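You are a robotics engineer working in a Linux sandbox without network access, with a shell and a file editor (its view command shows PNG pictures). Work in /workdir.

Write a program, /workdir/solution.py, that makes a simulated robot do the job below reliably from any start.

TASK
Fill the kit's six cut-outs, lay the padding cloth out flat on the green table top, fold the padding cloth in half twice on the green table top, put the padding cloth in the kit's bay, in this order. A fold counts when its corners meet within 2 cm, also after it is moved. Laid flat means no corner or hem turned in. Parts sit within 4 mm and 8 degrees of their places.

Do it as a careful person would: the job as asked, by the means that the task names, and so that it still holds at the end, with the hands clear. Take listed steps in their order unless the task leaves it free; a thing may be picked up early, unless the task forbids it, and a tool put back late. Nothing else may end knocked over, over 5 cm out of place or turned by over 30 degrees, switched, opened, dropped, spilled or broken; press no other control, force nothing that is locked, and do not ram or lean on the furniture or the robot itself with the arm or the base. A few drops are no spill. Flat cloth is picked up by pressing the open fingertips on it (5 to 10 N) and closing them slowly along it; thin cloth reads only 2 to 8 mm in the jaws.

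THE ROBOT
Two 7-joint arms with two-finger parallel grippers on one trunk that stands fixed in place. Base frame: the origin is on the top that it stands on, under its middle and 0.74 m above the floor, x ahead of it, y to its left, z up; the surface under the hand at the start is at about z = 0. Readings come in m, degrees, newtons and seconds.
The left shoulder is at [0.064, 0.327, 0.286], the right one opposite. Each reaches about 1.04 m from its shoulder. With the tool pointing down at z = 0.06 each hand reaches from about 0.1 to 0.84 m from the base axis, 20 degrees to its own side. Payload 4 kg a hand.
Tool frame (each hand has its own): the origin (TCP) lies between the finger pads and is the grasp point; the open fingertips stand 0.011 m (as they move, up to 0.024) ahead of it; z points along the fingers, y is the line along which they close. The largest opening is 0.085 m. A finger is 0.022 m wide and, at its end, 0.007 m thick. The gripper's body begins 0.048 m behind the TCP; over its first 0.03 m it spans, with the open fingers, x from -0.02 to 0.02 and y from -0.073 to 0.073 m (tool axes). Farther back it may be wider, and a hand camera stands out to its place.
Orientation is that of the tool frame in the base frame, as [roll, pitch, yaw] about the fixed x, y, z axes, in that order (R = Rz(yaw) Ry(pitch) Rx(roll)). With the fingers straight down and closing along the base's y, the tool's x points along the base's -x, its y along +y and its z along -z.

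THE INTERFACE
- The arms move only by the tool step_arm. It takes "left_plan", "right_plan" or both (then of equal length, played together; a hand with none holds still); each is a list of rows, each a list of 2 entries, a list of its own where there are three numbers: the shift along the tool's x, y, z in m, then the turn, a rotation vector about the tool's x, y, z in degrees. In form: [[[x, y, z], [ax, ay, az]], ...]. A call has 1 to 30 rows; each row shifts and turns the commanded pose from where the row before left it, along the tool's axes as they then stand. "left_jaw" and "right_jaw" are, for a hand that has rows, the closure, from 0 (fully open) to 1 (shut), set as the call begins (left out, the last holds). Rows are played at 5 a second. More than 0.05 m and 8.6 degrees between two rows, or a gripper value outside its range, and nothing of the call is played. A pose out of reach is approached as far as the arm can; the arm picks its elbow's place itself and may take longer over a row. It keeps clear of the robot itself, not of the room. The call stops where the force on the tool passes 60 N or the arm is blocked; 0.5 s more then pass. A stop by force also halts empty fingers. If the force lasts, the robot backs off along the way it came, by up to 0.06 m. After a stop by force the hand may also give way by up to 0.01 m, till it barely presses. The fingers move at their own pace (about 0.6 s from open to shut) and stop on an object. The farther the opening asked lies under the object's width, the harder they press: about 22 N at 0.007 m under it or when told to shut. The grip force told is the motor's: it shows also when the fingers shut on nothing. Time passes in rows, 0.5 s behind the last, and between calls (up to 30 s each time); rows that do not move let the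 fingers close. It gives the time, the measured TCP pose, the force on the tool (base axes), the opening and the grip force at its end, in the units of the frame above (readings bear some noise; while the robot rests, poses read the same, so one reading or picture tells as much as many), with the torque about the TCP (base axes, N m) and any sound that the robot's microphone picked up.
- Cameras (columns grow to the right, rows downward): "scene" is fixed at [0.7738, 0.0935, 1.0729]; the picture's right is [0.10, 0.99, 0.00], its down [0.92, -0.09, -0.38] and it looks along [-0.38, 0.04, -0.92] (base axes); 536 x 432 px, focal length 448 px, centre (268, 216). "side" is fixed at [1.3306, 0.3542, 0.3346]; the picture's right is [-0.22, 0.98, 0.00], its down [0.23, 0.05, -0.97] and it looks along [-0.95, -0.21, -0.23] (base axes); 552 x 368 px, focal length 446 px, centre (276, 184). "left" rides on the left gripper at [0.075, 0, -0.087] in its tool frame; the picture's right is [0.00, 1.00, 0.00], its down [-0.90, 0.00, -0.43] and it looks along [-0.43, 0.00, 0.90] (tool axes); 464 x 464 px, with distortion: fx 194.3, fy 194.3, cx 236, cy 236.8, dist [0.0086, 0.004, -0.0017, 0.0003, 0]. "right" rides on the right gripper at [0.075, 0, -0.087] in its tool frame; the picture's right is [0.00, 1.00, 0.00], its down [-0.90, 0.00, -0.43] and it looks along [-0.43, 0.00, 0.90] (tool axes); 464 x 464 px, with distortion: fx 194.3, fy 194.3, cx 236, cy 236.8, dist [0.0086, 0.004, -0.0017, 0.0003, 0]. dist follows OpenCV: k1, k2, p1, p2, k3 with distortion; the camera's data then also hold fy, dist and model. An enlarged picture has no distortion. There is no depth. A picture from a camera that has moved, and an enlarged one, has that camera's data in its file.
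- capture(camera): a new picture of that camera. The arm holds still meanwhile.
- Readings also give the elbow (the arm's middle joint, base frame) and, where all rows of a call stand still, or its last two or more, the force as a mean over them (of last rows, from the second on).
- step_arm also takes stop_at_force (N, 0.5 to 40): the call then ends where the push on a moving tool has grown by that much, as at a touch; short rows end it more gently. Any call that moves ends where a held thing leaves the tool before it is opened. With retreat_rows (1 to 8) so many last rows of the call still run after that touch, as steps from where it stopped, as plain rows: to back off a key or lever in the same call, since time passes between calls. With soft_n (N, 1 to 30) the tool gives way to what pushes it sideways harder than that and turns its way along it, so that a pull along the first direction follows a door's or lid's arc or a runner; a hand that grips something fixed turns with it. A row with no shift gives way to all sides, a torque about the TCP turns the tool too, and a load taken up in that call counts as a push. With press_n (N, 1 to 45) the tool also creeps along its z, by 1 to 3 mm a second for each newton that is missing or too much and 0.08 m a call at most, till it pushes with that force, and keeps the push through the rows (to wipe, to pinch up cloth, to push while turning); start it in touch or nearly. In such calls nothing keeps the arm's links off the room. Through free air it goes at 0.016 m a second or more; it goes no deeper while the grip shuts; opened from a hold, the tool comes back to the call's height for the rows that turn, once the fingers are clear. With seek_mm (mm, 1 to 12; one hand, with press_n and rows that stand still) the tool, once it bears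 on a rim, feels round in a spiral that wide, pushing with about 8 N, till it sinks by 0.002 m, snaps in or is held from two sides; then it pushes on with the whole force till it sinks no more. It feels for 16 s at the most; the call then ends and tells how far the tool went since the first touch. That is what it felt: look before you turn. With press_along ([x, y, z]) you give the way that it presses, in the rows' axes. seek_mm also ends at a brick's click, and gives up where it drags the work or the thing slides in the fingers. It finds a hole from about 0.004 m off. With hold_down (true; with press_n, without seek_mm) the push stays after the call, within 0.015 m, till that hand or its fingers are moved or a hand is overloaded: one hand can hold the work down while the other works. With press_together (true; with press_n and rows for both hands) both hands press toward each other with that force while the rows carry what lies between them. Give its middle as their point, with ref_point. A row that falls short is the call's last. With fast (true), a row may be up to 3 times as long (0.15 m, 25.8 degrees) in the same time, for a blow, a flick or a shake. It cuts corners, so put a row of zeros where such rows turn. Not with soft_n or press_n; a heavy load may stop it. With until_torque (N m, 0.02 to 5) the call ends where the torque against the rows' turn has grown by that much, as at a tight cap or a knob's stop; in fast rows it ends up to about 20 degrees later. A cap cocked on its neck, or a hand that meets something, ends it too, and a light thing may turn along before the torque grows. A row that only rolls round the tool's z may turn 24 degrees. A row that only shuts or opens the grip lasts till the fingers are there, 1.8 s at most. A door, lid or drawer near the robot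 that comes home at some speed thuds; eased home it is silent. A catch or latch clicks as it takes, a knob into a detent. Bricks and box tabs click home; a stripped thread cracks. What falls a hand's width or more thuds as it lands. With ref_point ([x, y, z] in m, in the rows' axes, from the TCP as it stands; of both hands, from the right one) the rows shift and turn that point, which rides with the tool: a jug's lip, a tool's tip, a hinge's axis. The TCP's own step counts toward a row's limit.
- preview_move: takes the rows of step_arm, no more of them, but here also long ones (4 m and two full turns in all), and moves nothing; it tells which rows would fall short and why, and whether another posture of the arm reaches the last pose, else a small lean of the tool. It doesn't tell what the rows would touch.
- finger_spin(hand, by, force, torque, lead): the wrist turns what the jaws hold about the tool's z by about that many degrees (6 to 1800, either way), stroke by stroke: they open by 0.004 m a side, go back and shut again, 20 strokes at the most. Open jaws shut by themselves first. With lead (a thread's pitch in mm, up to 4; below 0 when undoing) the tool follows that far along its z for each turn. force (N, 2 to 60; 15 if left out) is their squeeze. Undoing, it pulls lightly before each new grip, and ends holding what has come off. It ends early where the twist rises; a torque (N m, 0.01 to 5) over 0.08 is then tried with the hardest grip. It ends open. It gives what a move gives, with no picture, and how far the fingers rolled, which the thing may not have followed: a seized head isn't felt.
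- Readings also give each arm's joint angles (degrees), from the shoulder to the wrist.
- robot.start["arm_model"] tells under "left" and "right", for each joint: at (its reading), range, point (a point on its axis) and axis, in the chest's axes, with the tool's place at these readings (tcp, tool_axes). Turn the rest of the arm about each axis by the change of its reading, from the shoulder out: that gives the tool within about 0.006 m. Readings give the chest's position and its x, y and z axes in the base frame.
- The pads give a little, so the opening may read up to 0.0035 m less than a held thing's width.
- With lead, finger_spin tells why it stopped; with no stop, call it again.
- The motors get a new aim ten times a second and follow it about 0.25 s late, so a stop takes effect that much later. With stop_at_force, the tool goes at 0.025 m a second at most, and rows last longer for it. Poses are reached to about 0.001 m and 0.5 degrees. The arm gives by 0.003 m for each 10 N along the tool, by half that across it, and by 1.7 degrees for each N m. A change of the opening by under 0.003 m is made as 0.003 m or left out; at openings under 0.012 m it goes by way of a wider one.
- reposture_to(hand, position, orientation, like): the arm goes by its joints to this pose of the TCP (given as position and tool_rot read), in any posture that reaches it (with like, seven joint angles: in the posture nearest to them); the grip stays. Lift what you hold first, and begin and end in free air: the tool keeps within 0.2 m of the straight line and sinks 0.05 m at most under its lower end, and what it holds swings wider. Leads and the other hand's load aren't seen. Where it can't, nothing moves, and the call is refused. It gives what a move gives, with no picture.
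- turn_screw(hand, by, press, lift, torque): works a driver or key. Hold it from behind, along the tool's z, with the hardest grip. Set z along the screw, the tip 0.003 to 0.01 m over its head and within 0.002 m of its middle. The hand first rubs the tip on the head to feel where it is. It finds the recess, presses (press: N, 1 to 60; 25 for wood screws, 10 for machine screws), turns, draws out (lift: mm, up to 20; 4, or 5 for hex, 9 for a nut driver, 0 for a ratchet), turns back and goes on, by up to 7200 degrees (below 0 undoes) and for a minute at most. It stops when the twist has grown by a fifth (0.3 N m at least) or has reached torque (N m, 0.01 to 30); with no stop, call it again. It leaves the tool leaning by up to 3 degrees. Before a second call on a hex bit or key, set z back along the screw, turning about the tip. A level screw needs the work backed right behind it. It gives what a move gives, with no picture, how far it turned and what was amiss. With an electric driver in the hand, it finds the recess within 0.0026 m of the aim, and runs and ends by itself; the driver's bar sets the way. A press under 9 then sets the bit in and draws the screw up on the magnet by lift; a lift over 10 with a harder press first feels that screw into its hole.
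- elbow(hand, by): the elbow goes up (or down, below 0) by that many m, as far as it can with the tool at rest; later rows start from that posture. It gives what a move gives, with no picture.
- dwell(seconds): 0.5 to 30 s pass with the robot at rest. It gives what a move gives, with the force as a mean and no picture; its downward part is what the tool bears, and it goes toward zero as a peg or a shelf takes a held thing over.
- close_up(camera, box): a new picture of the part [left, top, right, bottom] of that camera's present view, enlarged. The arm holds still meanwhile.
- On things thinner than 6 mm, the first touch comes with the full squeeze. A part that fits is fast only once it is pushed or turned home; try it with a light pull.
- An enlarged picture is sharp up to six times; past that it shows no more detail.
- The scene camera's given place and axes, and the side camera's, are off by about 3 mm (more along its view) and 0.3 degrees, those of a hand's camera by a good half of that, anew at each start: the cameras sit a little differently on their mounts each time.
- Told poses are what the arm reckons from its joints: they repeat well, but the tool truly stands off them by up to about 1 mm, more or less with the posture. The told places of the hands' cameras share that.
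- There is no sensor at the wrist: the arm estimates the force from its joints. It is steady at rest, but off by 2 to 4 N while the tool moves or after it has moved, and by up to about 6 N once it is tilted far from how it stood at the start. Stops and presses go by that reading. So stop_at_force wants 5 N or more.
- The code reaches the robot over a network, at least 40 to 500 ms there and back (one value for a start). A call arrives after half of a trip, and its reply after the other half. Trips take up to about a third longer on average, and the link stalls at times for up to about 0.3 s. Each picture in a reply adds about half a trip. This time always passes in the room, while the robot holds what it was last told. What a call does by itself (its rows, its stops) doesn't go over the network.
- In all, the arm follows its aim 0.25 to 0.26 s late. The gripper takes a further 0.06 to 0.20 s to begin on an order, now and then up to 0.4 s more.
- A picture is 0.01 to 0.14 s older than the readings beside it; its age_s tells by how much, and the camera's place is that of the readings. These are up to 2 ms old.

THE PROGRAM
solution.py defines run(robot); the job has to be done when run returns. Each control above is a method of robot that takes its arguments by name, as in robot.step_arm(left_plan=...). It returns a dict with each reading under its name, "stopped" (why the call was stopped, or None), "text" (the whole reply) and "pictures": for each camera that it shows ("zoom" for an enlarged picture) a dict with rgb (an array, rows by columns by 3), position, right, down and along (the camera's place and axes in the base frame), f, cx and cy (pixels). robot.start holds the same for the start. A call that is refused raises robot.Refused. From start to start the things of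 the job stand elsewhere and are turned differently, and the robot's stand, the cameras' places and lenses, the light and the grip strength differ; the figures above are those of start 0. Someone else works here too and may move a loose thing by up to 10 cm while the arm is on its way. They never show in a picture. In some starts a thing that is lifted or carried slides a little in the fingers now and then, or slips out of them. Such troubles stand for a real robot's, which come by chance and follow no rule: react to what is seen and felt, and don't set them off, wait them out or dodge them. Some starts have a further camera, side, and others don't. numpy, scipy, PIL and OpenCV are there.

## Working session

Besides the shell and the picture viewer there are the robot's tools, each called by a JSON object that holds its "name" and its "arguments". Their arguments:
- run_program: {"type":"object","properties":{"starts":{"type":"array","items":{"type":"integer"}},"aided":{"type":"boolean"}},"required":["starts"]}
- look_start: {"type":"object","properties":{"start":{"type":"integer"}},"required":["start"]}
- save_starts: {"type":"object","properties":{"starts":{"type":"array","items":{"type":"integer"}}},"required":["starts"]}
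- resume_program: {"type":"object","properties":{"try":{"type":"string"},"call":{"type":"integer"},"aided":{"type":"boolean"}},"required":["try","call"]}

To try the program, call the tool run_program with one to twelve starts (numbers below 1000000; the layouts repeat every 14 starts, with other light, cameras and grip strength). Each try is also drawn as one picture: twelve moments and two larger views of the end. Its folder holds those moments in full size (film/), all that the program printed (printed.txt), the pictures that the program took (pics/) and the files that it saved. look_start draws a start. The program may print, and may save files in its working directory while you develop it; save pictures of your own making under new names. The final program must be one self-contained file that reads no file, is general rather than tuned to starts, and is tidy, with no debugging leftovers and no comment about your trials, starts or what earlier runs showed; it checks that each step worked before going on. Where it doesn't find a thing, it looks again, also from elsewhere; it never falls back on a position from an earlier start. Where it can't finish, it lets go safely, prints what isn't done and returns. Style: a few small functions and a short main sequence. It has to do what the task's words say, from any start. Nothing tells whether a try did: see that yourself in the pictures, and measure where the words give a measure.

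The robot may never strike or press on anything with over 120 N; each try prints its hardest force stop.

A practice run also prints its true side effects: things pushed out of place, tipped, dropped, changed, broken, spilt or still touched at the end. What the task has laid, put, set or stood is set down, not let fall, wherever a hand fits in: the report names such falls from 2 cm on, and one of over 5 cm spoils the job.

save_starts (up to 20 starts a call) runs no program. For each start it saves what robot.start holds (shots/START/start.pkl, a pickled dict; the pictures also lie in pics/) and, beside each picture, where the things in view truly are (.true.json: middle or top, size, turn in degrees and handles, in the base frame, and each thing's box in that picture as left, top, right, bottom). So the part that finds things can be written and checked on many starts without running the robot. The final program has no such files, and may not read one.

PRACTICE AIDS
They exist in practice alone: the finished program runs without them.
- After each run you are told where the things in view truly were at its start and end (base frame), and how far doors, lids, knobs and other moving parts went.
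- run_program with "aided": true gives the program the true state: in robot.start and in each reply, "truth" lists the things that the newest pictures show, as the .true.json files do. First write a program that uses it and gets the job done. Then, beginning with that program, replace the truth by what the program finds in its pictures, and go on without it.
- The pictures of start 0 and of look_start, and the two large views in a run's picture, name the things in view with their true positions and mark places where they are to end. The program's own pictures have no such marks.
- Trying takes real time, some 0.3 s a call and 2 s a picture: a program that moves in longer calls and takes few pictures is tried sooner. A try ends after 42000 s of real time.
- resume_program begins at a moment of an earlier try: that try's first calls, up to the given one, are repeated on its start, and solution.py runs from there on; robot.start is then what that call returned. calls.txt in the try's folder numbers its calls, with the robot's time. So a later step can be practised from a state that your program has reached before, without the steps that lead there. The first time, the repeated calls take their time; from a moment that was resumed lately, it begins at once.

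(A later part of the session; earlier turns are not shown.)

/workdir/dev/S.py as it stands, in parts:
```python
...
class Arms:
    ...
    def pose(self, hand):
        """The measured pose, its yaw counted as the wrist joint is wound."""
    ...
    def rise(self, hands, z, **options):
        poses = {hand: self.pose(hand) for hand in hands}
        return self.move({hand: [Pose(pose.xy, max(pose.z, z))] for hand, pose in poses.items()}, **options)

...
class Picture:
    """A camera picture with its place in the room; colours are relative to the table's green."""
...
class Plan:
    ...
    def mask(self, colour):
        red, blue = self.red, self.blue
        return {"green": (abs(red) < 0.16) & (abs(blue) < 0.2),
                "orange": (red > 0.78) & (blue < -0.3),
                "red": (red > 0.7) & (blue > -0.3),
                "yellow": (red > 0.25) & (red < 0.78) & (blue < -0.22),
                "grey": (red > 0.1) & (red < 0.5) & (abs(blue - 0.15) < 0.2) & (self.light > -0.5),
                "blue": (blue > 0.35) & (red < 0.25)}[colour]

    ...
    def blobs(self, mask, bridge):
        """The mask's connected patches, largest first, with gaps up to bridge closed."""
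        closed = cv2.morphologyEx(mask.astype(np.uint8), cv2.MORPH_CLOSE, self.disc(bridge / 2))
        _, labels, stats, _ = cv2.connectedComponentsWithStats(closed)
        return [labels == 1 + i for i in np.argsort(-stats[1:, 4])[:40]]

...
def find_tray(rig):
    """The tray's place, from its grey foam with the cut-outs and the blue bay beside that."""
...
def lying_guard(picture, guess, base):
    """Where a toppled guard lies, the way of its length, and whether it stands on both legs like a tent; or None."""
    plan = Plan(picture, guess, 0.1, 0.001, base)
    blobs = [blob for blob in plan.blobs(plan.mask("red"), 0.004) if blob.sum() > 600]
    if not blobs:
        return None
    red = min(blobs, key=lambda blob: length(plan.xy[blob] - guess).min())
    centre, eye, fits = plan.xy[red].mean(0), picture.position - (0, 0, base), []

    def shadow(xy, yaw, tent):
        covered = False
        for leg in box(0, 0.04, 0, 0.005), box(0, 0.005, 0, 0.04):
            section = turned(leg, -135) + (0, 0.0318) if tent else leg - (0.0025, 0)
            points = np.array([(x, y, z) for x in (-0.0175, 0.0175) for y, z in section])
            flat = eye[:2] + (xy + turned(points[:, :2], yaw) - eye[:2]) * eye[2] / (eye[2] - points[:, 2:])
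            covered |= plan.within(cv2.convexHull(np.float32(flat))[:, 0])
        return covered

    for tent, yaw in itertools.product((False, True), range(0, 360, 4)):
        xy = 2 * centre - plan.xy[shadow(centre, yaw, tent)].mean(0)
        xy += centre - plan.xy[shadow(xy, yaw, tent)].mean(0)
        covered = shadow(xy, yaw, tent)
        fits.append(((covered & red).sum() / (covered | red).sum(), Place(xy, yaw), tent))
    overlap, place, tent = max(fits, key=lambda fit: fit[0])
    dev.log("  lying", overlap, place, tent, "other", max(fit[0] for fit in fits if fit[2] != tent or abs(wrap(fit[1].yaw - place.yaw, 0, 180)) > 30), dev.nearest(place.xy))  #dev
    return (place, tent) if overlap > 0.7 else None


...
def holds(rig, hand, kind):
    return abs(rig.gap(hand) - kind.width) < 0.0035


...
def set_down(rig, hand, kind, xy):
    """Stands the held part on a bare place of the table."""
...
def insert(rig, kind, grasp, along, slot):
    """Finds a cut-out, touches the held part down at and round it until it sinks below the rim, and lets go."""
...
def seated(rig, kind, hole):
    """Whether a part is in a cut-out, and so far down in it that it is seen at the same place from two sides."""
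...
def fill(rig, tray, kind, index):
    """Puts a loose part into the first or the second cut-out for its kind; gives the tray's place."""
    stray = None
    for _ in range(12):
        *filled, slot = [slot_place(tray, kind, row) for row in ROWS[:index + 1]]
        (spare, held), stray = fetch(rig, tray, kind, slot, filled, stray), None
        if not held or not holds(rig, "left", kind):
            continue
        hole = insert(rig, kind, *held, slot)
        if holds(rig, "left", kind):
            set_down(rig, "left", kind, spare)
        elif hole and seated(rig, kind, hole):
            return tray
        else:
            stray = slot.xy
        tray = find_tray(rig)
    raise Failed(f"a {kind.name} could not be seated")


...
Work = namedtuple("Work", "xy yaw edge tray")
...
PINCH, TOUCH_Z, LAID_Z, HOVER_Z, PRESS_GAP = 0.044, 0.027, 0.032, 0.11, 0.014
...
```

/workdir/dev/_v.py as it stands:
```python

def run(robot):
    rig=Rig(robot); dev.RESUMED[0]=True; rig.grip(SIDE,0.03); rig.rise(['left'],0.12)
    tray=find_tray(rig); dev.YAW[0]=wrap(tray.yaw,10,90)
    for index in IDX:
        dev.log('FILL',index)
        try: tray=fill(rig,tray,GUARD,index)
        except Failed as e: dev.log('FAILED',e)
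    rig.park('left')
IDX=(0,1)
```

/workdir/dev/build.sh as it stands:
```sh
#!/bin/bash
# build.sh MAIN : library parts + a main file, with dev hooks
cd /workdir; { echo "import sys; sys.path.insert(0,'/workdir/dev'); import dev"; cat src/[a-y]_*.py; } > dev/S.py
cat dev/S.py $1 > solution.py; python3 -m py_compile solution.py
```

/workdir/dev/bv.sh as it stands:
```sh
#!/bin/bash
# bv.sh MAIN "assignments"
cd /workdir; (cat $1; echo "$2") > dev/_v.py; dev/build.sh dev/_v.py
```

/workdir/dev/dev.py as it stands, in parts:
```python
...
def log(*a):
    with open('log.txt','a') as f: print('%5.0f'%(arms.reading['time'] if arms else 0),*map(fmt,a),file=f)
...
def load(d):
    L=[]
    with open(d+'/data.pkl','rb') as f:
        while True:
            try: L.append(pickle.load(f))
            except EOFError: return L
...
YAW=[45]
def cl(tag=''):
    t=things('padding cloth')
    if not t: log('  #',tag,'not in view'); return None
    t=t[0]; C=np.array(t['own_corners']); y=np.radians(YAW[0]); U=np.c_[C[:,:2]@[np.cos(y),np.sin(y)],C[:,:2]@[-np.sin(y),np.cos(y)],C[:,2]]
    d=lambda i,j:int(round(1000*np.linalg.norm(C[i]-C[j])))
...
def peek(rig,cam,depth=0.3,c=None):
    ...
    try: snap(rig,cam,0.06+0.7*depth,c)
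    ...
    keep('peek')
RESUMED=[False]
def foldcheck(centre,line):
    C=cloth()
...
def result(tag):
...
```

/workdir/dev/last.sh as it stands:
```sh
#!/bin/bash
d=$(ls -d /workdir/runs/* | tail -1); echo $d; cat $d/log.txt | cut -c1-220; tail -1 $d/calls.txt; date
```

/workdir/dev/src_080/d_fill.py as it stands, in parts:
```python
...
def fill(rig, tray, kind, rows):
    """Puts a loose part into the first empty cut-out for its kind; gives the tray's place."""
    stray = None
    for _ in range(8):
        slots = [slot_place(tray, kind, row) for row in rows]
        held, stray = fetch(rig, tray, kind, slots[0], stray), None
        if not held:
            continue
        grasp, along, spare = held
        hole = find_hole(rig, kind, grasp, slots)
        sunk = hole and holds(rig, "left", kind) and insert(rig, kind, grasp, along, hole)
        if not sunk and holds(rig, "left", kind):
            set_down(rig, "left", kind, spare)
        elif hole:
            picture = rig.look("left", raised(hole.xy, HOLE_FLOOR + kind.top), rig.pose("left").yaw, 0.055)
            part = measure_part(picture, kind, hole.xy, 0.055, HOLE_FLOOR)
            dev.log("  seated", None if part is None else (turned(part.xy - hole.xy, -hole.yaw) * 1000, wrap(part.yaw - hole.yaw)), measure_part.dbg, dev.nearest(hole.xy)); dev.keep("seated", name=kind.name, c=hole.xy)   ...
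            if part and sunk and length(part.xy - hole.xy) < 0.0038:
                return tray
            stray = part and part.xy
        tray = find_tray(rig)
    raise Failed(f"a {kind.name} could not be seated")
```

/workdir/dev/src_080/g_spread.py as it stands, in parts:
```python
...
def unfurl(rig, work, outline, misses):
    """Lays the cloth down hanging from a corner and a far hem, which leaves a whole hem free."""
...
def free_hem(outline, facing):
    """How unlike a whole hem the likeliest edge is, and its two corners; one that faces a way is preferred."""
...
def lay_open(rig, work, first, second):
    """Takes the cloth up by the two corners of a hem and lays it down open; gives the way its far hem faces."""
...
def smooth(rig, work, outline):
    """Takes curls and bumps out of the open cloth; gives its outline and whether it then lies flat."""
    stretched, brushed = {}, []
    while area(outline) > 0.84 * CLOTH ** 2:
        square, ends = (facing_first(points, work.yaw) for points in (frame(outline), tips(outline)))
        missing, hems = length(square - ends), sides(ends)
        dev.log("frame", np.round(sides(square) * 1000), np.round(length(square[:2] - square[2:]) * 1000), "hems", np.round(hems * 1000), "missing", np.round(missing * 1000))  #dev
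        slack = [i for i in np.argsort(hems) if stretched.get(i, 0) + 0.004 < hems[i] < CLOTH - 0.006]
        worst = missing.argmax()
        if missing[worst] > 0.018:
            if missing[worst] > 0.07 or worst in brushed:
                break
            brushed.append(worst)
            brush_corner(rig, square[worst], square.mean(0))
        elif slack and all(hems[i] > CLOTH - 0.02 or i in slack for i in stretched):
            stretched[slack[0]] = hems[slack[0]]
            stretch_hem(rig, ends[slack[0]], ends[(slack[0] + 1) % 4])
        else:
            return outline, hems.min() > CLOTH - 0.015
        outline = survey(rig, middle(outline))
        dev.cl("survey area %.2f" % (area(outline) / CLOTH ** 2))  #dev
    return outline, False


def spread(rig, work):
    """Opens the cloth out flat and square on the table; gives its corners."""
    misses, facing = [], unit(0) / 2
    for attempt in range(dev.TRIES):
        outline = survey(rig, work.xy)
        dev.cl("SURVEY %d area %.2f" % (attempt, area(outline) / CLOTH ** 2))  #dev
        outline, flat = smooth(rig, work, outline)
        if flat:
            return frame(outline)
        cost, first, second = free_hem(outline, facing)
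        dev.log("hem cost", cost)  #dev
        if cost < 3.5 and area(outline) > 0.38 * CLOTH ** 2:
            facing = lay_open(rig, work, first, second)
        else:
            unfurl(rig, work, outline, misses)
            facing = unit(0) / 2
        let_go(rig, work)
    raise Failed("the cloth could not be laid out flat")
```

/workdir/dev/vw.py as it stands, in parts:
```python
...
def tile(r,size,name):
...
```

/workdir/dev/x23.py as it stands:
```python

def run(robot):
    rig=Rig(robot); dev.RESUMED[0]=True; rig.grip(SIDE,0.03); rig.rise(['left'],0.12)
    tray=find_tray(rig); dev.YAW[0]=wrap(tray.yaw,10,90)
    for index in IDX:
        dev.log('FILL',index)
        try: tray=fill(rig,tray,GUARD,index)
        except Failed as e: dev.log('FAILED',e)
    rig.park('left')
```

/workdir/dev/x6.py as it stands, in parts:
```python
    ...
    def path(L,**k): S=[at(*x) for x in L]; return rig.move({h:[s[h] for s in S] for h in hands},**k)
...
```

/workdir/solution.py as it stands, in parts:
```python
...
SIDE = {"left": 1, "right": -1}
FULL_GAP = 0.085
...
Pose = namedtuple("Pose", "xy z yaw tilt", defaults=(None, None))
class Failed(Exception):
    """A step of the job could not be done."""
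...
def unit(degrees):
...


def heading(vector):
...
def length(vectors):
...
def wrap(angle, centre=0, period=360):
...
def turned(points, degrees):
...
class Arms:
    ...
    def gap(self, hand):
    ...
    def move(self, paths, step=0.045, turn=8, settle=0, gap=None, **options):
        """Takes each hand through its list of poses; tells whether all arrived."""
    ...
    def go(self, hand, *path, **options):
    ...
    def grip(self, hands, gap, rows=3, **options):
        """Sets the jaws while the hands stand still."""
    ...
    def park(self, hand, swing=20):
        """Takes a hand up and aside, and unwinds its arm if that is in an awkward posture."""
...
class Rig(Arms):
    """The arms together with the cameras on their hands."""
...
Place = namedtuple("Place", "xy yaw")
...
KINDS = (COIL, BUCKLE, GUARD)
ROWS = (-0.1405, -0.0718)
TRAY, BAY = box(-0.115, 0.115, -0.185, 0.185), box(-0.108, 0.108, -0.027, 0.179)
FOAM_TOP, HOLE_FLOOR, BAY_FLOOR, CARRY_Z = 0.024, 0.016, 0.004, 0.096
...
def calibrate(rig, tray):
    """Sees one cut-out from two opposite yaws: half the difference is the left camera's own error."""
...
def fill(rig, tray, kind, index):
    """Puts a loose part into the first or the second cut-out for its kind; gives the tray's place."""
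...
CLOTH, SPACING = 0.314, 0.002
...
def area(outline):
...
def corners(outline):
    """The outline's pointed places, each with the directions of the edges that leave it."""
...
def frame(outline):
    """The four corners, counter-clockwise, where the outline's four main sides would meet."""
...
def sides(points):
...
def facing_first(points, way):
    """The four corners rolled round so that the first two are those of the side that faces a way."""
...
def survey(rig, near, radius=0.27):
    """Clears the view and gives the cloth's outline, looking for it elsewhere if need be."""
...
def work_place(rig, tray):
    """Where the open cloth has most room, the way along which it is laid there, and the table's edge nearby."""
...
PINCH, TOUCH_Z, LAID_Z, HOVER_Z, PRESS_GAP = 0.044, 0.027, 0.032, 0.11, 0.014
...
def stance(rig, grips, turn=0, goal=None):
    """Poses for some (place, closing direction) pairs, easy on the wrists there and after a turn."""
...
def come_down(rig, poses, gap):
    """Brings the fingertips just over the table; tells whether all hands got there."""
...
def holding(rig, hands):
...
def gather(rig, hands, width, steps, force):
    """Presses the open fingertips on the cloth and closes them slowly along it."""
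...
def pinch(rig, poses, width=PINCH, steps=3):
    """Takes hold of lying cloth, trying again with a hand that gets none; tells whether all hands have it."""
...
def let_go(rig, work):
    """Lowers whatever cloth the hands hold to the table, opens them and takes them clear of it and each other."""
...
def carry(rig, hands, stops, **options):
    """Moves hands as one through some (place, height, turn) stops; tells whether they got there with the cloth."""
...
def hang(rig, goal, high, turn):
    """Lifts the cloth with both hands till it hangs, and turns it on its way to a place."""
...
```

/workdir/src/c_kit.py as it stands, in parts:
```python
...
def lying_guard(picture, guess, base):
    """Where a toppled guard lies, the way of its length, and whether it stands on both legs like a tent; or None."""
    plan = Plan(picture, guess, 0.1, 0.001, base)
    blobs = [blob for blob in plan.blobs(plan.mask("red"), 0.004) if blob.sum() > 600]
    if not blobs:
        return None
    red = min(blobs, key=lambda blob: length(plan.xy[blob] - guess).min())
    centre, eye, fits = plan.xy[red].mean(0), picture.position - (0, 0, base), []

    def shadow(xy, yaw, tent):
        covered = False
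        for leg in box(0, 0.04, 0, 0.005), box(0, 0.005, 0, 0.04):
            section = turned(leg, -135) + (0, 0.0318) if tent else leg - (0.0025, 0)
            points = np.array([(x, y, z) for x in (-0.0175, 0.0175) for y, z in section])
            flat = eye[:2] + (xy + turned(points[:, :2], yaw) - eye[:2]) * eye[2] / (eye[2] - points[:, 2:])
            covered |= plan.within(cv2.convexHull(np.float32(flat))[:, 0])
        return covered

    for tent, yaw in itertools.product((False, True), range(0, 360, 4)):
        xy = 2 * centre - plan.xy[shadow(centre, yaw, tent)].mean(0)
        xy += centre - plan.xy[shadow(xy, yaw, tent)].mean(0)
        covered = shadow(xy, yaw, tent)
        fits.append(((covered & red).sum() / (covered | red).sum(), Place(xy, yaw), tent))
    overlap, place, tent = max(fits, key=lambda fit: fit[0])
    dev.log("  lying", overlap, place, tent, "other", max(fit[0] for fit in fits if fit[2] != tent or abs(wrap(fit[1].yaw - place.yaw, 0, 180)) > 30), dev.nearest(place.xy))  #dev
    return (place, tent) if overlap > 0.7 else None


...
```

```bash
cd /workdir && python3 - <<'E'
p='src/b_eyes.py'; s=open(p).read()
s=s.replace('''                "yellow":''','''                "pink": (red > 0.42) & (blue > -0.15),
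                "yellow":''')
open(p,'w').write(s)
p='src/c_kit.py'; s=open(p).read()
s=s.replace('plan.blobs(plan.mask("red"), 0.004)','plan.blobs(plan.mask("red") | plan.mask("pink"), 0.002)')
open(p,'w').write(s)
p='src/d_fill.py'; s=open(p).read()
a=s.index('        if not held or not holds'); b=s.index('        tray = find_tray(rig)\n    raise')
s=s[:a]+'''        if not held:
            continue
        hole = holds(rig, "left", kind) and insert(rig, kind, *held, slot)
        if holds(rig, "left", kind):
            set_down(rig, "left", kind, spare)
        else:
            stray = rig.pose("left").xy
            if hole and seated(rig, kind, hole):
                return tray
'''+s[b:]
open(p,'w').write(s)
E
dev/bv.sh dev/x23.py "IDX=(0,1)"
cat > dev/t17.py <<'E'
import sys,glob,time; sys.path.insert(0,'/workdir/dev')
from S import *
dev.log=lambda *a: print(*map(dev.fmt,a))
for d in [d for d in dev.load(sys.argv[1]) if d['tag']=='lying']:
    dev.truth=d['truth']; t=time.time()
    lying_guard(Picture(d['pic'],d['green']),d['c'],d['base'])
print(time.time()-t)
E
python3 dev/t17.py runs/081_start0
```

```text
  lying 0.966 [[0.4965 0.0948] 116] True other 0.789 [[0.497 0.093 0.004] -155 90]
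  lying 0.9684 [[0.4967 0.0947] 116] True other 0.735 [[0.497 0.093 0.004] -155 90]
  lying 0.9609 [[0.497  0.0941] 116] True other 0.8096 [[0.497 0.093 0.004] -155 90]
  lying 0.963 [[0.4965 0.0941] 116] True other 0.8548 [[0.497 0.093 0.004] -155 90]
  lying 0.9551 [[0.4966 0.0947] 116] True other 0.7882 [[0.497 0.093 0.004] -155 90]
  lying 0.9691 [[0.4964 0.0947] 116] True other 0.7355 [[0.497 0.093 0.004] -155 90]
  lying 0.9614 [[0.4965 0.0946] 116] True other 0.7642 [[0.497 0.093 0.004] -155 90]
  lying 0.9595 [[0.4964 0.0948] 112] True other 0.7313 [[0.497 0.093 0.004] -155 90]
  lying 0.9604 [[0.496  0.0945] 112] True other 0.8518 [[0.497 0.093 0.004] -155 90]
  lying 0.9631 [[0.4964 0.094 ] 116] True other 0.8463 [[0.497 0.093 0.004] -155 90]
  lying 0.9719 [[0.4967 0.0947] 116] True other 0.7267 [[0.497 0.093 0.004] -155 90]
  lying 0.9671 [[0.4965 0.094 ] 116] True other 0.8145 [[0.497 0.093 0.004] -155 90]
  lying 0.9615 [[0.496  0.0945] 116] True other 0.7907 [[0.497 0.093 0.004] -155 90]
0.13676691055297852
```

```bash
cd /workdir && sed -i 's/if overlap > 0.7 else None/if overlap > 0.8 else None/' src/c_kit.py && dev/bv.sh dev/x23.py "IDX=(1,)"
```

```text
(no output)
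```

{"name": "resume_program", "arguments": {"try": "063_start0", "call": 172, "aided": true}}

```text
start 0: the program ran to its end; ended at 500 s after 86 calls; force stops 0; side effects: none; picture: runs/082_start0/film.png
truly, at the start (base frame, m): lashing coil middle [0.396, -0.081, 0.013], turned -134.0 degrees; small cam buckle middle [0.424, 0.202, 0.01], turned -72.0 degrees; edge guard middle [0.487, 0.149, 0.018], turned -156.0 degrees; lashing coil middle [0.497, -0.009, 0.013], turned 40.0 degrees; small cam buckle middle [0.368, 0.095, 0.01], turned 47.0 degrees; edge guard middle [0.283, 0.094, 0.018], turned -145.0 degrees; padding cloth middle [0.198, -0.143, 0.019], its own corners [[0.172, -0.244, 0.007], [0.242, -0.173, 0.002], [0.282, -0.114, 0.001], [0.143, -0.093, 0.002]], 21% lying open; green table top top [0.276, 0.163, 0.0], turned 45.0 degrees; kit's bay top [0.54, 0.365, 0.004], turned 45.0 degrees; leaflet middle [0.362, 0.521, 0.133], turned 42.0 degrees; kit tray middle [0.594, 0.311, 0.012], turned 45.0 degrees
truly, at the end (base frame, m): lashing coil middle [0.598, 0.214, 0.029], turned -134.0 degrees; small cam buckle middle [0.65, 0.265, 0.026], turned 45.0 degrees; edge guard middle [0.746, 0.267, 0.042], turned 42.0 degrees; lashing coil middle [0.646, 0.166, 0.029], turned 18.0 degrees; small cam buckle middle [0.698, 0.216, 0.026], turned 45.0 degrees; edge guard middle [0.698, 0.313, 0.034], turned 45.0 degrees; padding cloth middle [0.198, -0.143, 0.019], its own corners [[0.172, -0.244, 0.007], [0.242, -0.173, 0.002], [0.282, -0.114, 0.001], [0.143, -0.093, 0.002]], 21% lying open; green table top top [0.276, 0.163, 0.0], turned 45.0 degrees; kit's bay top [0.54, 0.365, 0.004], turned 45.0 degrees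; leaflet middle [0.362, 0.521, 0.133], turned 42.0 degrees; kit tray middle [0.594, 0.311, 0.012], turned 45.0 degrees
```

```bash
cd /workdir && dev/last.sh
```

```text
/workdir/runs/082_start0
  332 tray 0.8434 [0.594 0.312] 45
  332 FILL 1
  366   study left guard [0.5   0.096] 150.1 None [0.4666 0.01316]
  368   lying 0.9672 [[0.4966 0.0943] 116] True other 0.7784 [[0.497 0.093 0.004] -155 90]
  368 preview every row is in reach
  376   tip grip 0.0352 [[0.4985 0.0954] 0.034 206.1 [17.6463  8.7584]] [[0.496 0.094 0.004] -155 90]
  385   tip down 0.0352 [[0.408  0.1874] 0.0333 248.4 [-24.2781 -60.5128]] [[0.419 0.215 0.028] 69 90]
  391   tipped [[0.417 0.211 0.02] 68 90]
  423   study left guard [0.408 0.212] 150.1 None [0.4918 0.5921]
  425   lying 0.9496 [[0.4114 0.1965] 340] False other 0.7425 [[0.417 0.211 0.02] 68 90]
  425 preview every row is in reach
  432   tip grip 0.0052 [[0.4203 0.1941] 0.035 159.9 [18.688  -6.8388]] [[0.418 0.214 0.02] 70 90]
  442   tip down 0.0052 [[0.4759 0.0996] 0.0295 241.4 [-31.1664 -57.4969]] [[0.467 0.12 0.019] 152 4]
  448   tipped [[0.466 0.118 0.018] 152 0]
  454   study left guard [0.468 0.118] 180.1 [[0.4661 0.119 ] 151.7] [0.9441 0.9605]
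  457   study left guard [0.4661 0.119 ] 241.7 [[0.4656 0.118 ] 152.4] [0.9287 1]
  460   again [-0.5259 -0.5409] [0.6983 0.9737]
  465   grip 0.0048 -0.5767 [[ -5.9 -17.6  20. ] 0]
  471   hole [[ 0.2097 -0.6026] 44.98] [0.8819 1] 0.0048
  475   above [-0.1713 -0.488 ] 0.02013 [[ -5.9 -17.7  20.5] 0]
  479   TAP [0 0] 8.7
  480   above [0.4632 4.9569] -0.08039 [[ -5.8 -16.8  20.6] 0]
  483   TAP [0. 4.] 8.5
  484   above [-0.2423  0.5726] 0.01996 [[ -5.8 -17.4  21. ] 0]
  489   TAP [0 0] 0.8
  495   seated [[[ 0.3584 -0.5497] -0.3956] [[-1.0789 -0.8357] -0.04304]] [0.7936 0.9605] [[0.698 0.313 0.034] 45 0]
258 500.0 s step_arm
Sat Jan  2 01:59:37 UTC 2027
```

```bash
cd /workdir && nproc && python3 - <<'E'
p='src/g_spread.py'; s=open(p).read()
s=s.replace("return outline, hems.min() > CLOTH - 0.015","return outline, hems.min() > CLOTH - 0.012 and missing[worst] < 0.011")
a=s.index('def spread(')
s=s[:a]+'''def spread(rig, work):
    """Opens the cloth out flat and square on the table; gives its corners."""
    misses, facing, shares = [], unit(0) / 2, [0]
    for _ in range(20):
        dev.budget(rig, Failed)  #dev
        outline = survey(rig, work.xy)
        dev.cl("SURVEY area %.2f" % (area(outline) / CLOTH ** 2))  #dev
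        outline, flat = smooth(rig, work, outline)
        if flat:
            dev.cl("FLAT calls %d" % dev.N[0])  #dev
            return frame(outline)
        share = area(outline) / CLOTH ** 2
        cost, first, second = free_hem(outline, facing)
        dev.log("hem cost", cost)  #dev
        if cost < 3.5 and len(shares) < 5 and share > np.clip(shares[-1] + 0.05, 0.38, 0.75):
            facing = lay_open(rig, work, first, second)
            shares.append(share)
        else:
            unfurl(rig, work, outline, misses)
            facing, shares = unit(0) / 2, [0]
        let_go(rig, work)
    raise Failed("the cloth could not be laid out flat")
'''
open(p,'w').write(s)
E
cat > src/h_fold.py <<'E'


# ---------------------------------------------------------------- folding and packing

FOLD_PINCH, LEAD = 0.048, CLOTH / 4 - 0.006


def pinch_single(rig, poses):
    return pinch(rig, poses, FOLD_PINCH, 6)


def pinch_doubled(rig, poses):
    """Takes doubled cloth by its fold and lifts that a little, so that the other hand gathers both layers."""
    if not come_down(rig, poses, FOLD_PINCH):
        return False
    rig.grip(["right"], FOLD_PINCH, rows=5, press_n=8, hold_down=True)
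    gather(rig, ["left"], FOLD_PINCH, 5, 8)
    crease = rig.pose("left")
    slack = 0.005 * unit(heading(poses["right"].xy - crease.xy))
    rig.go("left", crease._replace(xy=crease.xy + slack, z=crease.z + 0.035), step=0.012, settle=2)
    gather(rig, ["right"], FOLD_PINCH, 6, 8)
    rig.move({"left": [Pose(crease.xy, 0.06)], "right": [Pose(rig.pose("right").xy, 0.06)]}, step=0.012)
    dev.cl("pinched")  #dev
    return holding(rig, SIDE)


def slip_off(rig, hands, way):
    """Lets a laid fold out of the jaws without pushing its top layer back."""
    poses = {hand: rig.pose(hand) for hand in hands}
    rig.move({hand: [Pose(pose.xy + 0.006 * unit(way), pose.z)] for hand, pose in poses.items()}, gap=0.018, settle=3)
    rig.move({hand: [Pose(pose.xy + 0.016 * unit(way), pose.z + 0.04)] for hand, pose in poses.items()}, step=0.01)
    dev.cl("released")  #dev


def track(start, end):
    """Where the folded edge goes, and how far it has turned, as the cloth's middle follows a smooth curve."""
    pull, t = length(end.xy - start.xy) / 3, np.linspace(0, 1, 13)[:, None]
    knots = start.xy, start.xy + pull * unit(start.yaw), end.xy - pull * unit(end.yaw), end.xy
    points = sum(ways * t ** i * (1 - t) ** (3 - i) * knot for i, (ways, knot) in enumerate(zip((1, 3, 3, 1), knots)))
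    yaws = [*heading(np.gradient(points, axis=0).T)[1:-1], end.yaw]
    return [(xy + LEAD * unit(yaw), wrap(yaw - start.yaw)) for xy, yaw in zip(points[1:], yaws)]


def fold(rig, work, points, take_hold, inset, end):
    """Lifts the cloth by its middle line, so that the halves hang together, and draws it up over the table's edge."""
    a, b, c, d = points
    centre, edge = points.mean(0), work.edge
    line = wrap(heading(b + c - a - d), edge.yaw - 45, 180)
    offset = (length(b + c - a - d) / 4 - inset) * unit(line)
    turn, beyond = edge.yaw - 90 - line, edge.xy - 0.03 * unit(edge.yaw)
    poses = stance(rig, {hand: (centre + side * offset, line + 90) for hand, side in SIDE.items()}, turn, edge.xy)
    dev.log("fold at", centre, line, turn, dev.foldcheck(centre, line), [p.yaw for p in poses.values()], "calls", dev.N[0])  #dev
    stops = [(beyond, 0.05, 0)] + [(xy, 0.05, by) for xy, by in track(edge, end)]
    stops[-1] = stops[-1][0], LAID_Z, stops[-1][2]
    if take_hold(rig, poses) and hang(rig, beyond, 0.2, turn) and carry(rig, SIDE, stops, step=0.015, settle=1):
        dev.cl("laid"); dev.peek(rig, "side", 0.12)  #dev
        slip_off(rig, SIDE, end.yaw)
    let_go(rig, work)


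def folded(outline, way, width):
    """The corners of cloth that lies neatly folded with a crease of some width facing a way, or None."""
    points = facing_first(frame(outline), way)
    excess = sides(points) - np.tile((width, CLOTH / 2), 2)
    astray = max(abs(cv2.pointPolygonTest(np.float32(points) * 1000, point * 1000, True)) for point in outline) / 1000
    dev.result("fold1" if width == CLOTH else "fold2"); dev.cl("folded"); dev.log("CHECK excess", np.round(excess * 1000), "astray", round(astray * 1000), "missing", [round(1000 * length(outline - q).min()) for q in points], "calls", dev.N[0])  #dev
    return points if -0.016 < excess.min() and excess.max() < 0.02 and astray < 0.014 else None


def first_fold(rig, work, points):
    end = Place(work.xy, (work.edge.yaw + 20) // 90 * 90)
    fold(rig, work, facing_first(points, work.edge.yaw), pinch_single, 0.021, end)
    return folded(survey(rig, end.xy, 0.22), end.yaw, CLOTH)


def second_fold(rig, work, points):
    end = Place(work.edge.xy + 0.15 * unit(work.edge.yaw), work.edge.yaw)
    fold(rig, work, np.roll(points, -1, 0), pinch_doubled, 0.0125, end)
    return folded(survey(rig, end.xy, 0.17), end.yaw, CLOTH / 2)


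def pack(rig, work, points):
    """Takes the folded cloth by its last fold and draws it along the table and over the bay's wall."""
    tray, (a, b, _, _) = find_tray(rig), points
    facing, way = heading(b - a) - 90, unit(tray.yaw)
    xy, wall = (a + b) / 2 - 0.008 * unit(facing), tray.xy + turned((-0.115, BAY.mean(0)[1]), tray.yaw)
    turn = wrap(tray.yaw - facing)
    course = track(Place(xy - LEAD * unit(facing), facing), Place(wall + 0.03 * way, tray.yaw)) + [(wall + 0.187 * way, turn)]
    heights = (-0.09, -0.025, 0.03, 0.11, 0.187), (0.048, 0.09, 0.09, 0.065, BAY_FLOOR + LAID_Z + 0.003)
    stops = [(place, np.interp((place - wall) @ way, *heights), by) for place, by in course]
    if pinch_single(rig, stance(rig, {"left": (xy, facing)}, turn, wall)) and carry(rig, ["left"], stops, step=0.015, settle=1):
        dev.cl("in"); dev.peek(rig, "side", 0.15)  #dev
        slip_off(rig, ["left"], tray.yaw)
    let_go(rig, work)
    outline = survey(rig, wall + 0.115 * way, 0.17)
    inside = turned(outline - tray.xy, -tray.yaw) - BAY.mean(0)
    dev.log("BAY margins", np.round((inside.min(0) - BAY.min(0) + BAY.mean(0)) * 1000), np.round((BAY.max(0) - BAY.mean(0) - inside.max(0)) * 1000))  #dev
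    return folded(outline, tray.yaw, CLOTH / 2) if (abs(inside) < np.ptp(BAY, axis=0) / 2 + 0.004).all() else None
E
cat > src/i_main.py <<'E'


# ---------------------------------------------------------------- the job

def fill_kit(rig):
    tray = find_tray(rig)
    calibrate(rig, tray)
    for kind, index in itertools.product(KINDS, range(len(ROWS))):
        dev.log("FILL", kind.name, index)  #dev
        tray = fill(rig, tray, kind, index)


def stow_cloth(rig):
    """Spreads, folds and packs the cloth, starting over where a step does not come out neatly."""
    work = work_place(rig, find_tray(rig))
    dev.YAW[0] = work.yaw; dev.log("CLOTH calls", dev.N[0], work)  #dev
    for _ in range(8):
        points = spread(rig, work)
        for step in first_fold, second_fold, pack:
            points = step(rig, work, points)
            if points is None:
                break
        else:
            return
    raise Failed("the cloth did not end up neatly folded in the bay")


def withdraw(rig):
    """Sets down whatever a hand still holds, and takes both hands clear."""
    for hand in SIDE:
        if rig.gap(hand) > 0.001 and rig.reading[hand + "_grasp_force"] > 10:
            rig.go(hand, Pose(rig.pose(hand).xy, TOUCH_Z), step=0.005, stop_at_force=6)
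            rig.grip([hand], min(rig.gap(hand) + 0.02, FULL_GAP))
    rig.park("right")
    rig.park("left")


def run(robot):
    rig = Rig(robot)
    dev.RESUMED[0] = robot.start["time"] > 1  #dev
    steps = [(fill_kit, "filling the cut-outs"), (stow_cloth, "spreading, folding and packing the cloth")]
    steps = steps[dev.RESUMED[0]:]  #dev
    try:
        withdraw(rig)
        while steps:
            steps[0][0](rig)
            steps.pop(0)
    except (Failed, robot.Refused) as error:
        dev.log("FAILED", error)  #dev
        print(f"Stopped because {error}. Not done: {'; '.join(name for _, name in steps)}.")
    with contextlib.suppress(robot.Refused):
        withdraw(rig)
    dev.log("END real", dev.time.time() - dev.T0)  #dev
E
cat >> dev/dev.py <<'E'
LIMIT=[1e9]
def budget(rig,Failed):
    if rig.reading['time']>LIMIT[0]: raise Failed('dev time limit')
E
echo "" > dev/x0.py; cat > dev/final.sh <<'E'
#!/bin/bash
# final.sh : the self-contained program without dev hooks
cd /workdir; cat src/[a-y]_*.py | grep -v '#dev$' > solution.py; python3 -m py_compile solution.py; grep -n 'dev\b' solution.py; wc -l solution.py
E
chmod +x dev/final.sh; dev/bv.sh dev/x0.py "dev.LIMIT[0]=1e9"; grep -n "calls" runs/063_start*/log.txt | grep FLAT; grep -c . runs/063_start12/calls.txt
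```

```text
2
runs/063_start0/log.txt:148:  815 FLAT calls [403]
runs/063_start1/log.txt:113:  505 FLAT calls [281]
runs/063_start10/log.txt:222: 1206 FLAT calls [662]
runs/063_start12/log.txt:167:  878 FLAT calls [460]
runs/063_start5/log.txt:214: 1500 FLAT calls [693]
runs/063_start7/log.txt:180: 1042 FLAT calls [520]
runs/063_start9/log.txt:103:  548 FLAT calls [280]
546
```

{"name": "resume_program", "arguments": {"try": "063_start12", "call": 460, "aided": true}}

```text
start 12: the program ran to its end; ended at 1110 s after 115 calls; force stops 0; side effects: none; picture: runs/083_start12/film.png
truly, at the start (base frame, m): lashing coil middle [0.582, 0.028, 0.013], turned 34.0 degrees; small cam buckle middle [0.339, 0.238, 0.01], turned -117.0 degrees; edge guard middle [0.484, 0.169, 0.018], turned 58.0 degrees; lashing coil middle [0.416, 0.09, 0.013], turned 34.0 degrees; small cam buckle middle [0.384, -0.038, 0.01], turned 72.0 degrees; edge guard middle [0.272, 0.083, 0.018], turned -133.0 degrees; padding cloth middle [0.203, -0.084, 0.022], its own corners [[0.136, -0.167, 0.007], [0.233, -0.132, 0.001], [0.299, -0.092, 0.001], [0.157, -0.015, 0.001]], 21% lying open; green table top top [0.276, 0.163, 0.0], turned 45.0 degrees; kit's bay top [0.54, 0.365, 0.004], turned 45.0 degrees; leaflet middle [0.383, 0.561, 0.133], turned 41.0 degrees; kit tray middle [0.594, 0.311, 0.012], turned 45.0 degrees
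truly, at the end (base frame, m): lashing coil middle [0.647, 0.165, 0.029], turned 19.0 degrees; small cam buckle middle [0.698, 0.216, 0.026], turned 45.0 degrees; edge guard middle [0.746, 0.264, 0.034], turned 45.0 degrees; lashing coil middle [0.598, 0.214, 0.029], turned 19.0 degrees; small cam buckle middle [0.649, 0.265, 0.026], turned 45.0 degrees; edge guard middle [0.697, 0.311, 0.034], turned 45.0 degrees; padding cloth middle [0.555, 0.378, 0.009], its own corners [[0.458, 0.393, 0.017], [0.449, 0.371, 0.005], [0.448, 0.374, 0.013], [0.448, 0.374, 0.016]], 26% lying open; green table top top [0.276, 0.163, 0.0], turned 45.0 degrees; kit's bay top [0.54, 0.365, 0.004], turned 45.0 degrees; leaflet middle [0.383, 0.561, 0.133], turned 41.0 degrees; kit tray middle [0.594, 0.311, 0.012], turned 45.0 degrees
```

```bash
cd /workdir && dev/last.sh
```

```text
/workdir/runs/083_start12
  886 tray 0.7973 [0.6   0.315] 45
  895 CLOTH calls 9 [[0.3461 0.079 ] 45 [[ 0.4843 -0.1228] 135] [[0.6   0.315] 45]]
  905   # SURVEY area 1.01 (464 -352 3) (151 -351 8) (153 -39 13) (465 -42 10) open 0.98 top 0.013 sides [313 312 311 310] diag [441 440]
  905 frame [317. 317. 314. 314.] [444. 448.] hems [311. 317. 315. 314.] missing [3. 4. 3. 3.]
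  905   # FLAT calls 14 (464 -352 3) (151 -351 8) (153 -39 13) (465 -42 10) open 0.98 top 0.013 sides [313 312 311 310] diag [441 440]
  905 fold at [0.3574 0.076 ] 45.12 -0.1193 [n [ 154.  151. -160. -157.] e [ 157. -155. -153.  158.]] [225.1 225.1] calls 14
  919   pressed [[left 0.0226 9.7 [-0.2833 -0.1404]] [right 0.0228 8.7 [ 0. -0.]]]
  934   pinched [[left 0.0035 3 0.0256 [0.4547 0.173 ] 225.1] [right 0.0029 22.3 0.0259 [ 0.262  -0.0197] 225.3]]
  934   # pinched (460 -338 2) (145 -323 8) (148 -67 12) (462 -61 10) open 0.87 top 0.027 sides [315 256 315 277] diag [413 412]
  940   gaps [0.0024 0.0029]
  940   # hang (402 -474 31) (90 -465 51) (103 -424 39) (409 -452 31) open 0.09 top 0.188 sides [313 44 308 23] diag [303 320]
  952   # laid (361 -341 10) (151 -105 11) (146 -116 1) (366 -344 6) open 0.48 top 0.023 sides [316 15 317 7] diag [311 321]
  955   # released (360 -340 10) (151 -108 13) (146 -117 1) (366 -344 6) open 0.52 top 0.013 sides [312 16 316 8] diag [309 319]
  973 RESULT fold1 [8 16]
  973   # folded (360 -340 10) (151 -108 13) (146 -117 1) (366 -344 6) open 0.52 top 0.013 sides [312 16 316 8] diag [309 319]
  973 CHECK excess [-1. -0. 10.  3.] astray 6 missing [1 2 8 4] calls 45
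  973 fold at [0.3456 0.0916] 88.61 -43.61 [n [ 151. -161. -158.  158.] e [-74. -66. -75. -73.]] [268.6 268.6] calls 45
  990   pressed [[left 0.0243 7.4 [ 0.1125 11.0999]]]
 1004   pinched [[left 0.0044 6 0.0271 [0.3476 0.1577] 268.8]]
 1007   pressed [[right 0.0235 8.3 [-0.2096 -0.4961]]]
 1018   pinched [[right 0.0079 13 0.0297 [0.3452 0.0266] 268.8]]
 1020   # pinched (336 -320 10) (170 -124 13) (165 -127 1) (339 -324 6) open 0.42 top 0.055 sides [257 13 263 6] diag [258 262]
 1026   gaps [0.0044 0.0053]
 1026   # hang (164 -474 49) (169 -438 44) (168 -457 34) (170 -458 37) open 0.07 top 0.195 sides [37 22 4 20] diag [23 22]
 1034   # laid (174 -339 14) (178 -339 1) (176 -343 6) (173 -342 8) open 0.24 top 0.026 sides [14 6 4 6] diag [9 9]
 1038   # released (175 -342 15) (180 -341 1) (177 -345 6) (174 -344 9) open 0.26 top 0.017 sides [15 7 4 6] diag [10 10]
 1057 RESULT fold2 max 15
 1057   # folded (175 -342 15) (180 -341 1) (177 -345 6) (174 -344 9) open 0.26 top 0.017 sides [15 7 4 6] diag [10 10]
 1057 CHECK excess [2. 5. 6. 6.] astray 4 missing [1 5 2 4] calls 87
 1060 tray 0.8006 [0.6   0.315] 45
 1068   pressed [[left 0.0229 7.2 [-0.5513  0.4428]]]
 1083   pinched [[left 0.0035 5.6 0.027 [0.3198 0.0413] 223.2]]
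 1083   # pinched (180 -321 14) (182 -327 1) (178 -331 6) (175 -330 9) open 0.24 top 0.03 sides [15 7 4 11] diag [13 10]
 1093   # in (597 -47 17) (577 -55 5) (578 -52 13) (578 -52 16) open 0.25 top 0.037 sides [25 9 3 19] diag [20 11]
 1097   # released (602 -46 17) (580 -55 5) (581 -52 13) (581 -52 16) open 0.26 top 0.03 sides [27 9 3 21] diag [22 11]
 1106 BAY margins [39. 16.] [ 9. 22.]
 1106 RESULT fold2 max 27
 1106   # folded (602 -46 17) (580 -55 5) (581 -52 13) (581 -52 16) open 0.26 top 0.03 sides [27 9 3 21] diag [22 11]
 1106 CHECK excess [-1.  8. 12.  1.] astray 8 missing [0 2 8 3] calls 113
 1110 END real 650.4
575 1109.7 s step_arm
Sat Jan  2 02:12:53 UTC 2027
```

```bash
cd /workdir && sed -n 543,552p runs/083_start12/calls.txt && cat > dev/x24.py <<'E'

def run(robot):
    rig=Rig(robot); dev.RESUMED[0]=True; dev.YAW[0]=45
    tray=Place(np.array([0.594,0.311]),45); edge=Place(np.array([0.4843,-0.1228]),135); work=Work(np.array([0.3461,0.079]),45,edge,tray)
    points=facing_first(frame(survey(rig,edge.xy+0.15*unit(135),0.17)),135); dev.cl('before'); dev.log(INSET,SHARE,WIDTH,FORCE)
    a,b,_,_=points
    facing, way = heading(b - a) - 90, unit(tray.yaw)
    xy, wall = a+(b-a)*SHARE - INSET * unit(facing), tray.xy + turned((-0.115, BAY.mean(0)[1]), tray.yaw)
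    wall=wall+(SHARE-0.5)*0.16*unit(tray.yaw+90)
    turn = wrap(tray.yaw - facing)
    course = track(Place(xy - LEAD * unit(facing), facing), Place(wall + 0.03 * way, tray.yaw)) + [(wall + 0.187 * way, turn)]
    heights = (-0.09, -0.025, 0.03, 0.11, 0.187), (0.048, 0.09, 0.09, 0.065, BAY_FLOOR + LAID_Z + 0.003)
    stops = [(place, np.interp((place - wall) @ way, *heights), by) for place, by in course]
    come_down(rig,stance(rig, {"left": (xy, facing+90)}, turn, wall),WIDTH); gather(rig,['left'],WIDTH,6,FORCE); dev.cl('pinched'); dev.peek(rig,'side',0.12)
    carry(rig, ["left"], stops, step=0.015, settle=1); dev.cl("in"); dev.log(rig.gap('left'))
    rig.grip(['left'],0.04,rows=4); rig.rise(['left'],HOVER_Z,step=0.01); dev.cl('released')
    outline = survey(rig, wall + 0.115 * way, 0.17)
    inside = turned(outline - tray.xy, -tray.yaw) - BAY.mean(0)
    dev.log("BAY margins", np.round((inside.min(0) - BAY.min(0) + BAY.mean(0)) * 1000), np.round((BAY.max(0) - BAY.mean(0) - inside.max(0)) * 1000))
    folded(outline, tray.yaw, CLOTH / 2)
E
dev/bv.sh dev/x24.py "INSET=0.013;SHARE=0.5;WIDTH=0.048;FORCE=8"
```

```text
543 1047.9 s step_arm
544 1051.4 s step_arm
545 1053.6 s step_arm
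546 1057.3 s step_arm
547 1057.5 s close_up
548 1060.1 s step_arm
549 1060.3 s capture
550 1061.6 s step_arm
551 1063.5 s step_arm
552 1065.4 s step_arm
```

{"name": "resume_program", "arguments": {"try": "083_start12", "call": 547, "aided": true}}

```text
start 12: the program ran to its end; ended at 1113 s after 30 calls; force stops 0; side effects: none; picture: runs/084_start12/film.png
truly, at the start (base frame, m): lashing coil middle [0.582, 0.028, 0.013], turned 34.0 degrees; small cam buckle middle [0.339, 0.238, 0.01], turned -117.0 degrees; edge guard middle [0.484, 0.169, 0.018], turned 58.0 degrees; lashing coil middle [0.416, 0.09, 0.013], turned 34.0 degrees; small cam buckle middle [0.384, -0.038, 0.01], turned 72.0 degrees; edge guard middle [0.272, 0.083, 0.018], turned -133.0 degrees; padding cloth middle [0.203, -0.084, 0.022], its own corners [[0.136, -0.167, 0.007], [0.233, -0.132, 0.001], [0.299, -0.092, 0.001], [0.157, -0.015, 0.001]], 21% lying open; green table top top [0.276, 0.163, 0.0], turned 45.0 degrees; kit's bay top [0.54, 0.365, 0.004], turned 45.0 degrees; leaflet middle [0.383, 0.561, 0.133], turned 41.0 degrees; kit tray middle [0.594, 0.311, 0.012], turned 45.0 degrees
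truly, at the end (base frame, m): lashing coil middle [0.647, 0.165, 0.029], turned 19.0 degrees; small cam buckle middle [0.698, 0.216, 0.026], turned 45.0 degrees; edge guard middle [0.746, 0.264, 0.034], turned 45.0 degrees; lashing coil middle [0.598, 0.214, 0.029], turned 19.0 degrees; small cam buckle middle [0.649, 0.265, 0.026], turned 45.0 degrees; edge guard middle [0.697, 0.311, 0.034], turned 45.0 degrees; padding cloth middle [0.546, 0.37, 0.01], its own corners [[0.451, 0.375, 0.014], [0.445, 0.348, 0.005], [0.442, 0.349, 0.014], [0.44, 0.352, 0.015]], 26% lying open; green table top top [0.276, 0.163, 0.0], turned 45.0 degrees; kit's bay top [0.54, 0.365, 0.004], turned 45.0 degrees; leaflet middle [0.383, 0.561, 0.133], turned 41.0 degrees; kit tray middle [0.594, 0.311, 0.012], turned 45.0 degrees
```

```bash
cd /workdir && dev/last.sh; ROW=1 python3 dev/vw.py 4 420 cloth,peek $(basename $(ls -d runs/* | tail -1))
```

```text
/workdir/runs/084_start12
 1069   # before (175 -342 15) (180 -341 1) (177 -345 6) (174 -344 9) open 0.26 top 0.017 sides [15 7 4 6] diag [10 10]
 1069 0.013 0.5 0.048 8
 1077   pressed [[left 0.0266 9.2 [-0.2867 -0.1335]]]
 1087   pinched [[left 0.002 22.9 0.0288 [0.3237 0.0364] 133.2]]
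 1087   # pinched (190 -333 10) (188 -339 1) (186 -343 7) (184 -342 9) open 0.24 top 0.033 sides [11 7 3 11] diag [11 9]
 1098   # in (586 -54 16) (561 -69 5) (559 -66 14) (560 -62 15) open 0.25 top 0.037 sides [31 10 4 27] diag [29 12]
 1098 0.002
 1102   # released (584 -54 14) (561 -69 5) (559 -66 14) (560 -62 15) open 0.26 top 0.037 sides [29 10 4 26] diag [28 12]
 1112 BAY margins [26.  6.] [ 5. 22.]
 1112 RESULT fold2 max 29
 1112   # folded (584 -54 14) (561 -69 5) (559 -66 14) (560 -62 15) open 0.26 top 0.037 sides [29 10 4 26] diag [28 12]
 1112 CHECK excess [-6.  6.  9.  5.] astray 9 missing [3 3 3 7] calls 30
577 1112.4 s close_up
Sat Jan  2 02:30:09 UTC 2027
```

View /workdir/dev/m1.png

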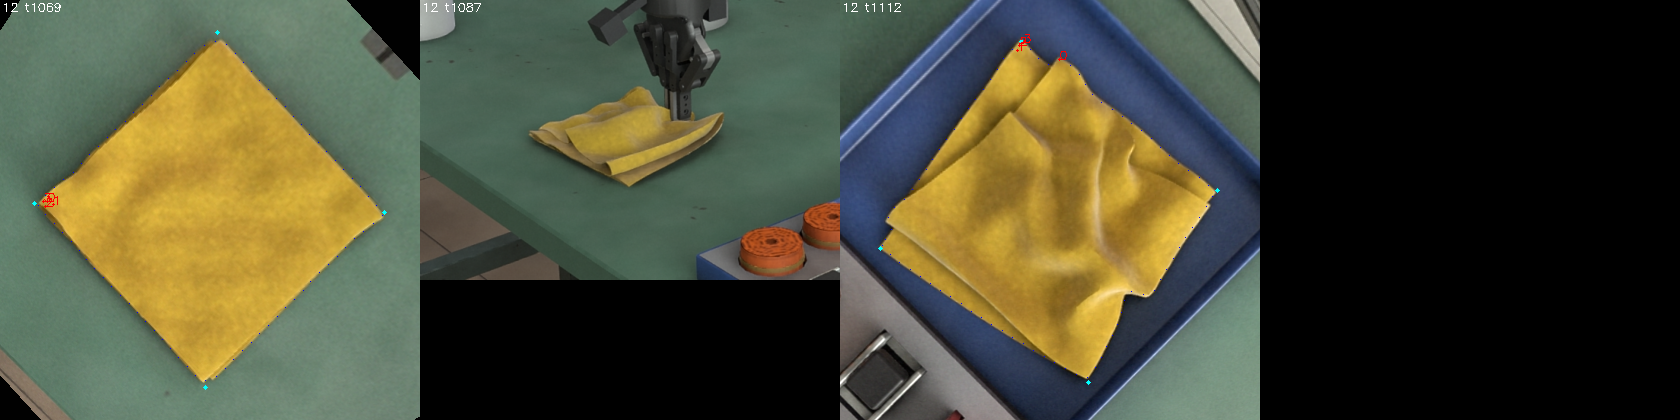

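```bash
cd /workdir && cat > dev/x25.py <<'E'

def run(robot):
    rig=Rig(robot); dev.RESUMED[0]=True; dev.YAW[0]=45
    tray=Place(np.array([0.594,0.311]),45); edge=Place(np.array([0.4843,-0.1228]),135); work=Work(np.array([0.3461,0.079]),45,edge,tray)
    if 'PTS' in globals(): points=np.array(PTS)
    else: points=facing_first(frame(survey(rig,edge.xy+0.15*unit(135),0.17)),135); dev.log(np.round(points,4).tolist())
    dev.cl('before'); dev.log(DEPTH,SHARE,WIDTH,FORCE,TILT,FOLLOW)
    a,b,_,_=points
    facing, way = heading(b - a) - 90, unit(tray.yaw)
    xy, wall = a+(b-a)*SHARE - DEPTH * unit(facing), tray.xy + turned((-0.115, BAY.mean(0)[1]), tray.yaw)
    wall=wall+(SHARE-0.5)*0.16*unit(tray.yaw+90)
    turn = wrap(tray.yaw - facing)
    course = track(Place(xy - LEAD * unit(facing), facing), Place(wall + 0.03 * way, tray.yaw)) + [(wall + 0.175 * way, turn)]
    heights = (-0.09, -0.025, 0.03, 0.11, 0.175), (0.048, 0.09, 0.09, 0.065, BAY_FLOOR + LAID_Z + 0.003)
    stops = [(place, np.interp((place - wall) @ way, *heights), by) for place, by in course]
    pose=stance(rig, {"left": (xy+WIDTH/2*unit(facing), facing)}, turn, wall)['left']
    pose=pose._replace(tilt=TILT*unit(facing),xy=pose.xy+0.0225*np.sin(np.radians(TILT))*unit(facing))
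    come_down(rig,{'left':pose},WIDTH); rig.grip(['left'],WIDTH,rows=5,press_n=FORCE); dev.cl('pressed'); dev.log(rig.pose('left')); dev.peek(rig,'side',0.06)
    G=[]
    for gap in np.linspace(WIDTH,0.008,6)[1:]:
        now=rig.pose('left'); rig.go('left',now._replace(xy=pose.xy-FOLLOW*(WIDTH-gap)/2*unit(facing)),settle=1,gap=gap,press_n=FORCE); G.append((round(rig.gap('left')*1000,1),round(rig.pose('left').z*1000,1)))
    dev.log(G); now=rig.pose('left'); rig.go('left',now._replace(z=now.z+0.0022)); rig.grip(['left'],0,rows=3)
    dev.cl('pinched'); dev.log(rig.gap('left')); dev.peek(rig,'side',0.06)
    carry(rig, ["left"], stops, step=0.015, settle=1); dev.cl("in"); dev.log(rig.gap('left'))
    slip_off(rig,['left'],tray.yaw); rig.rise(['left'],HOVER_Z)
    outline = survey(rig, wall + 0.115 * way, 0.17)
    inside = turned(outline - tray.xy, -tray.yaw) - BAY.mean(0)
    dev.log("BAY margins", np.round((inside.min(0) - BAY.min(0) + BAY.mean(0)) * 1000), np.round((BAY.max(0) - BAY.mean(0) - inside.max(0)) * 1000))
    folded(outline, tray.yaw, CLOTH / 2)
E
dev/bv.sh dev/x25.py "DEPTH=0.022;SHARE=0.5;WIDTH=0.038;FORCE=8;TILT=0;FOLLOW=1"
```

```text
(no output)
```

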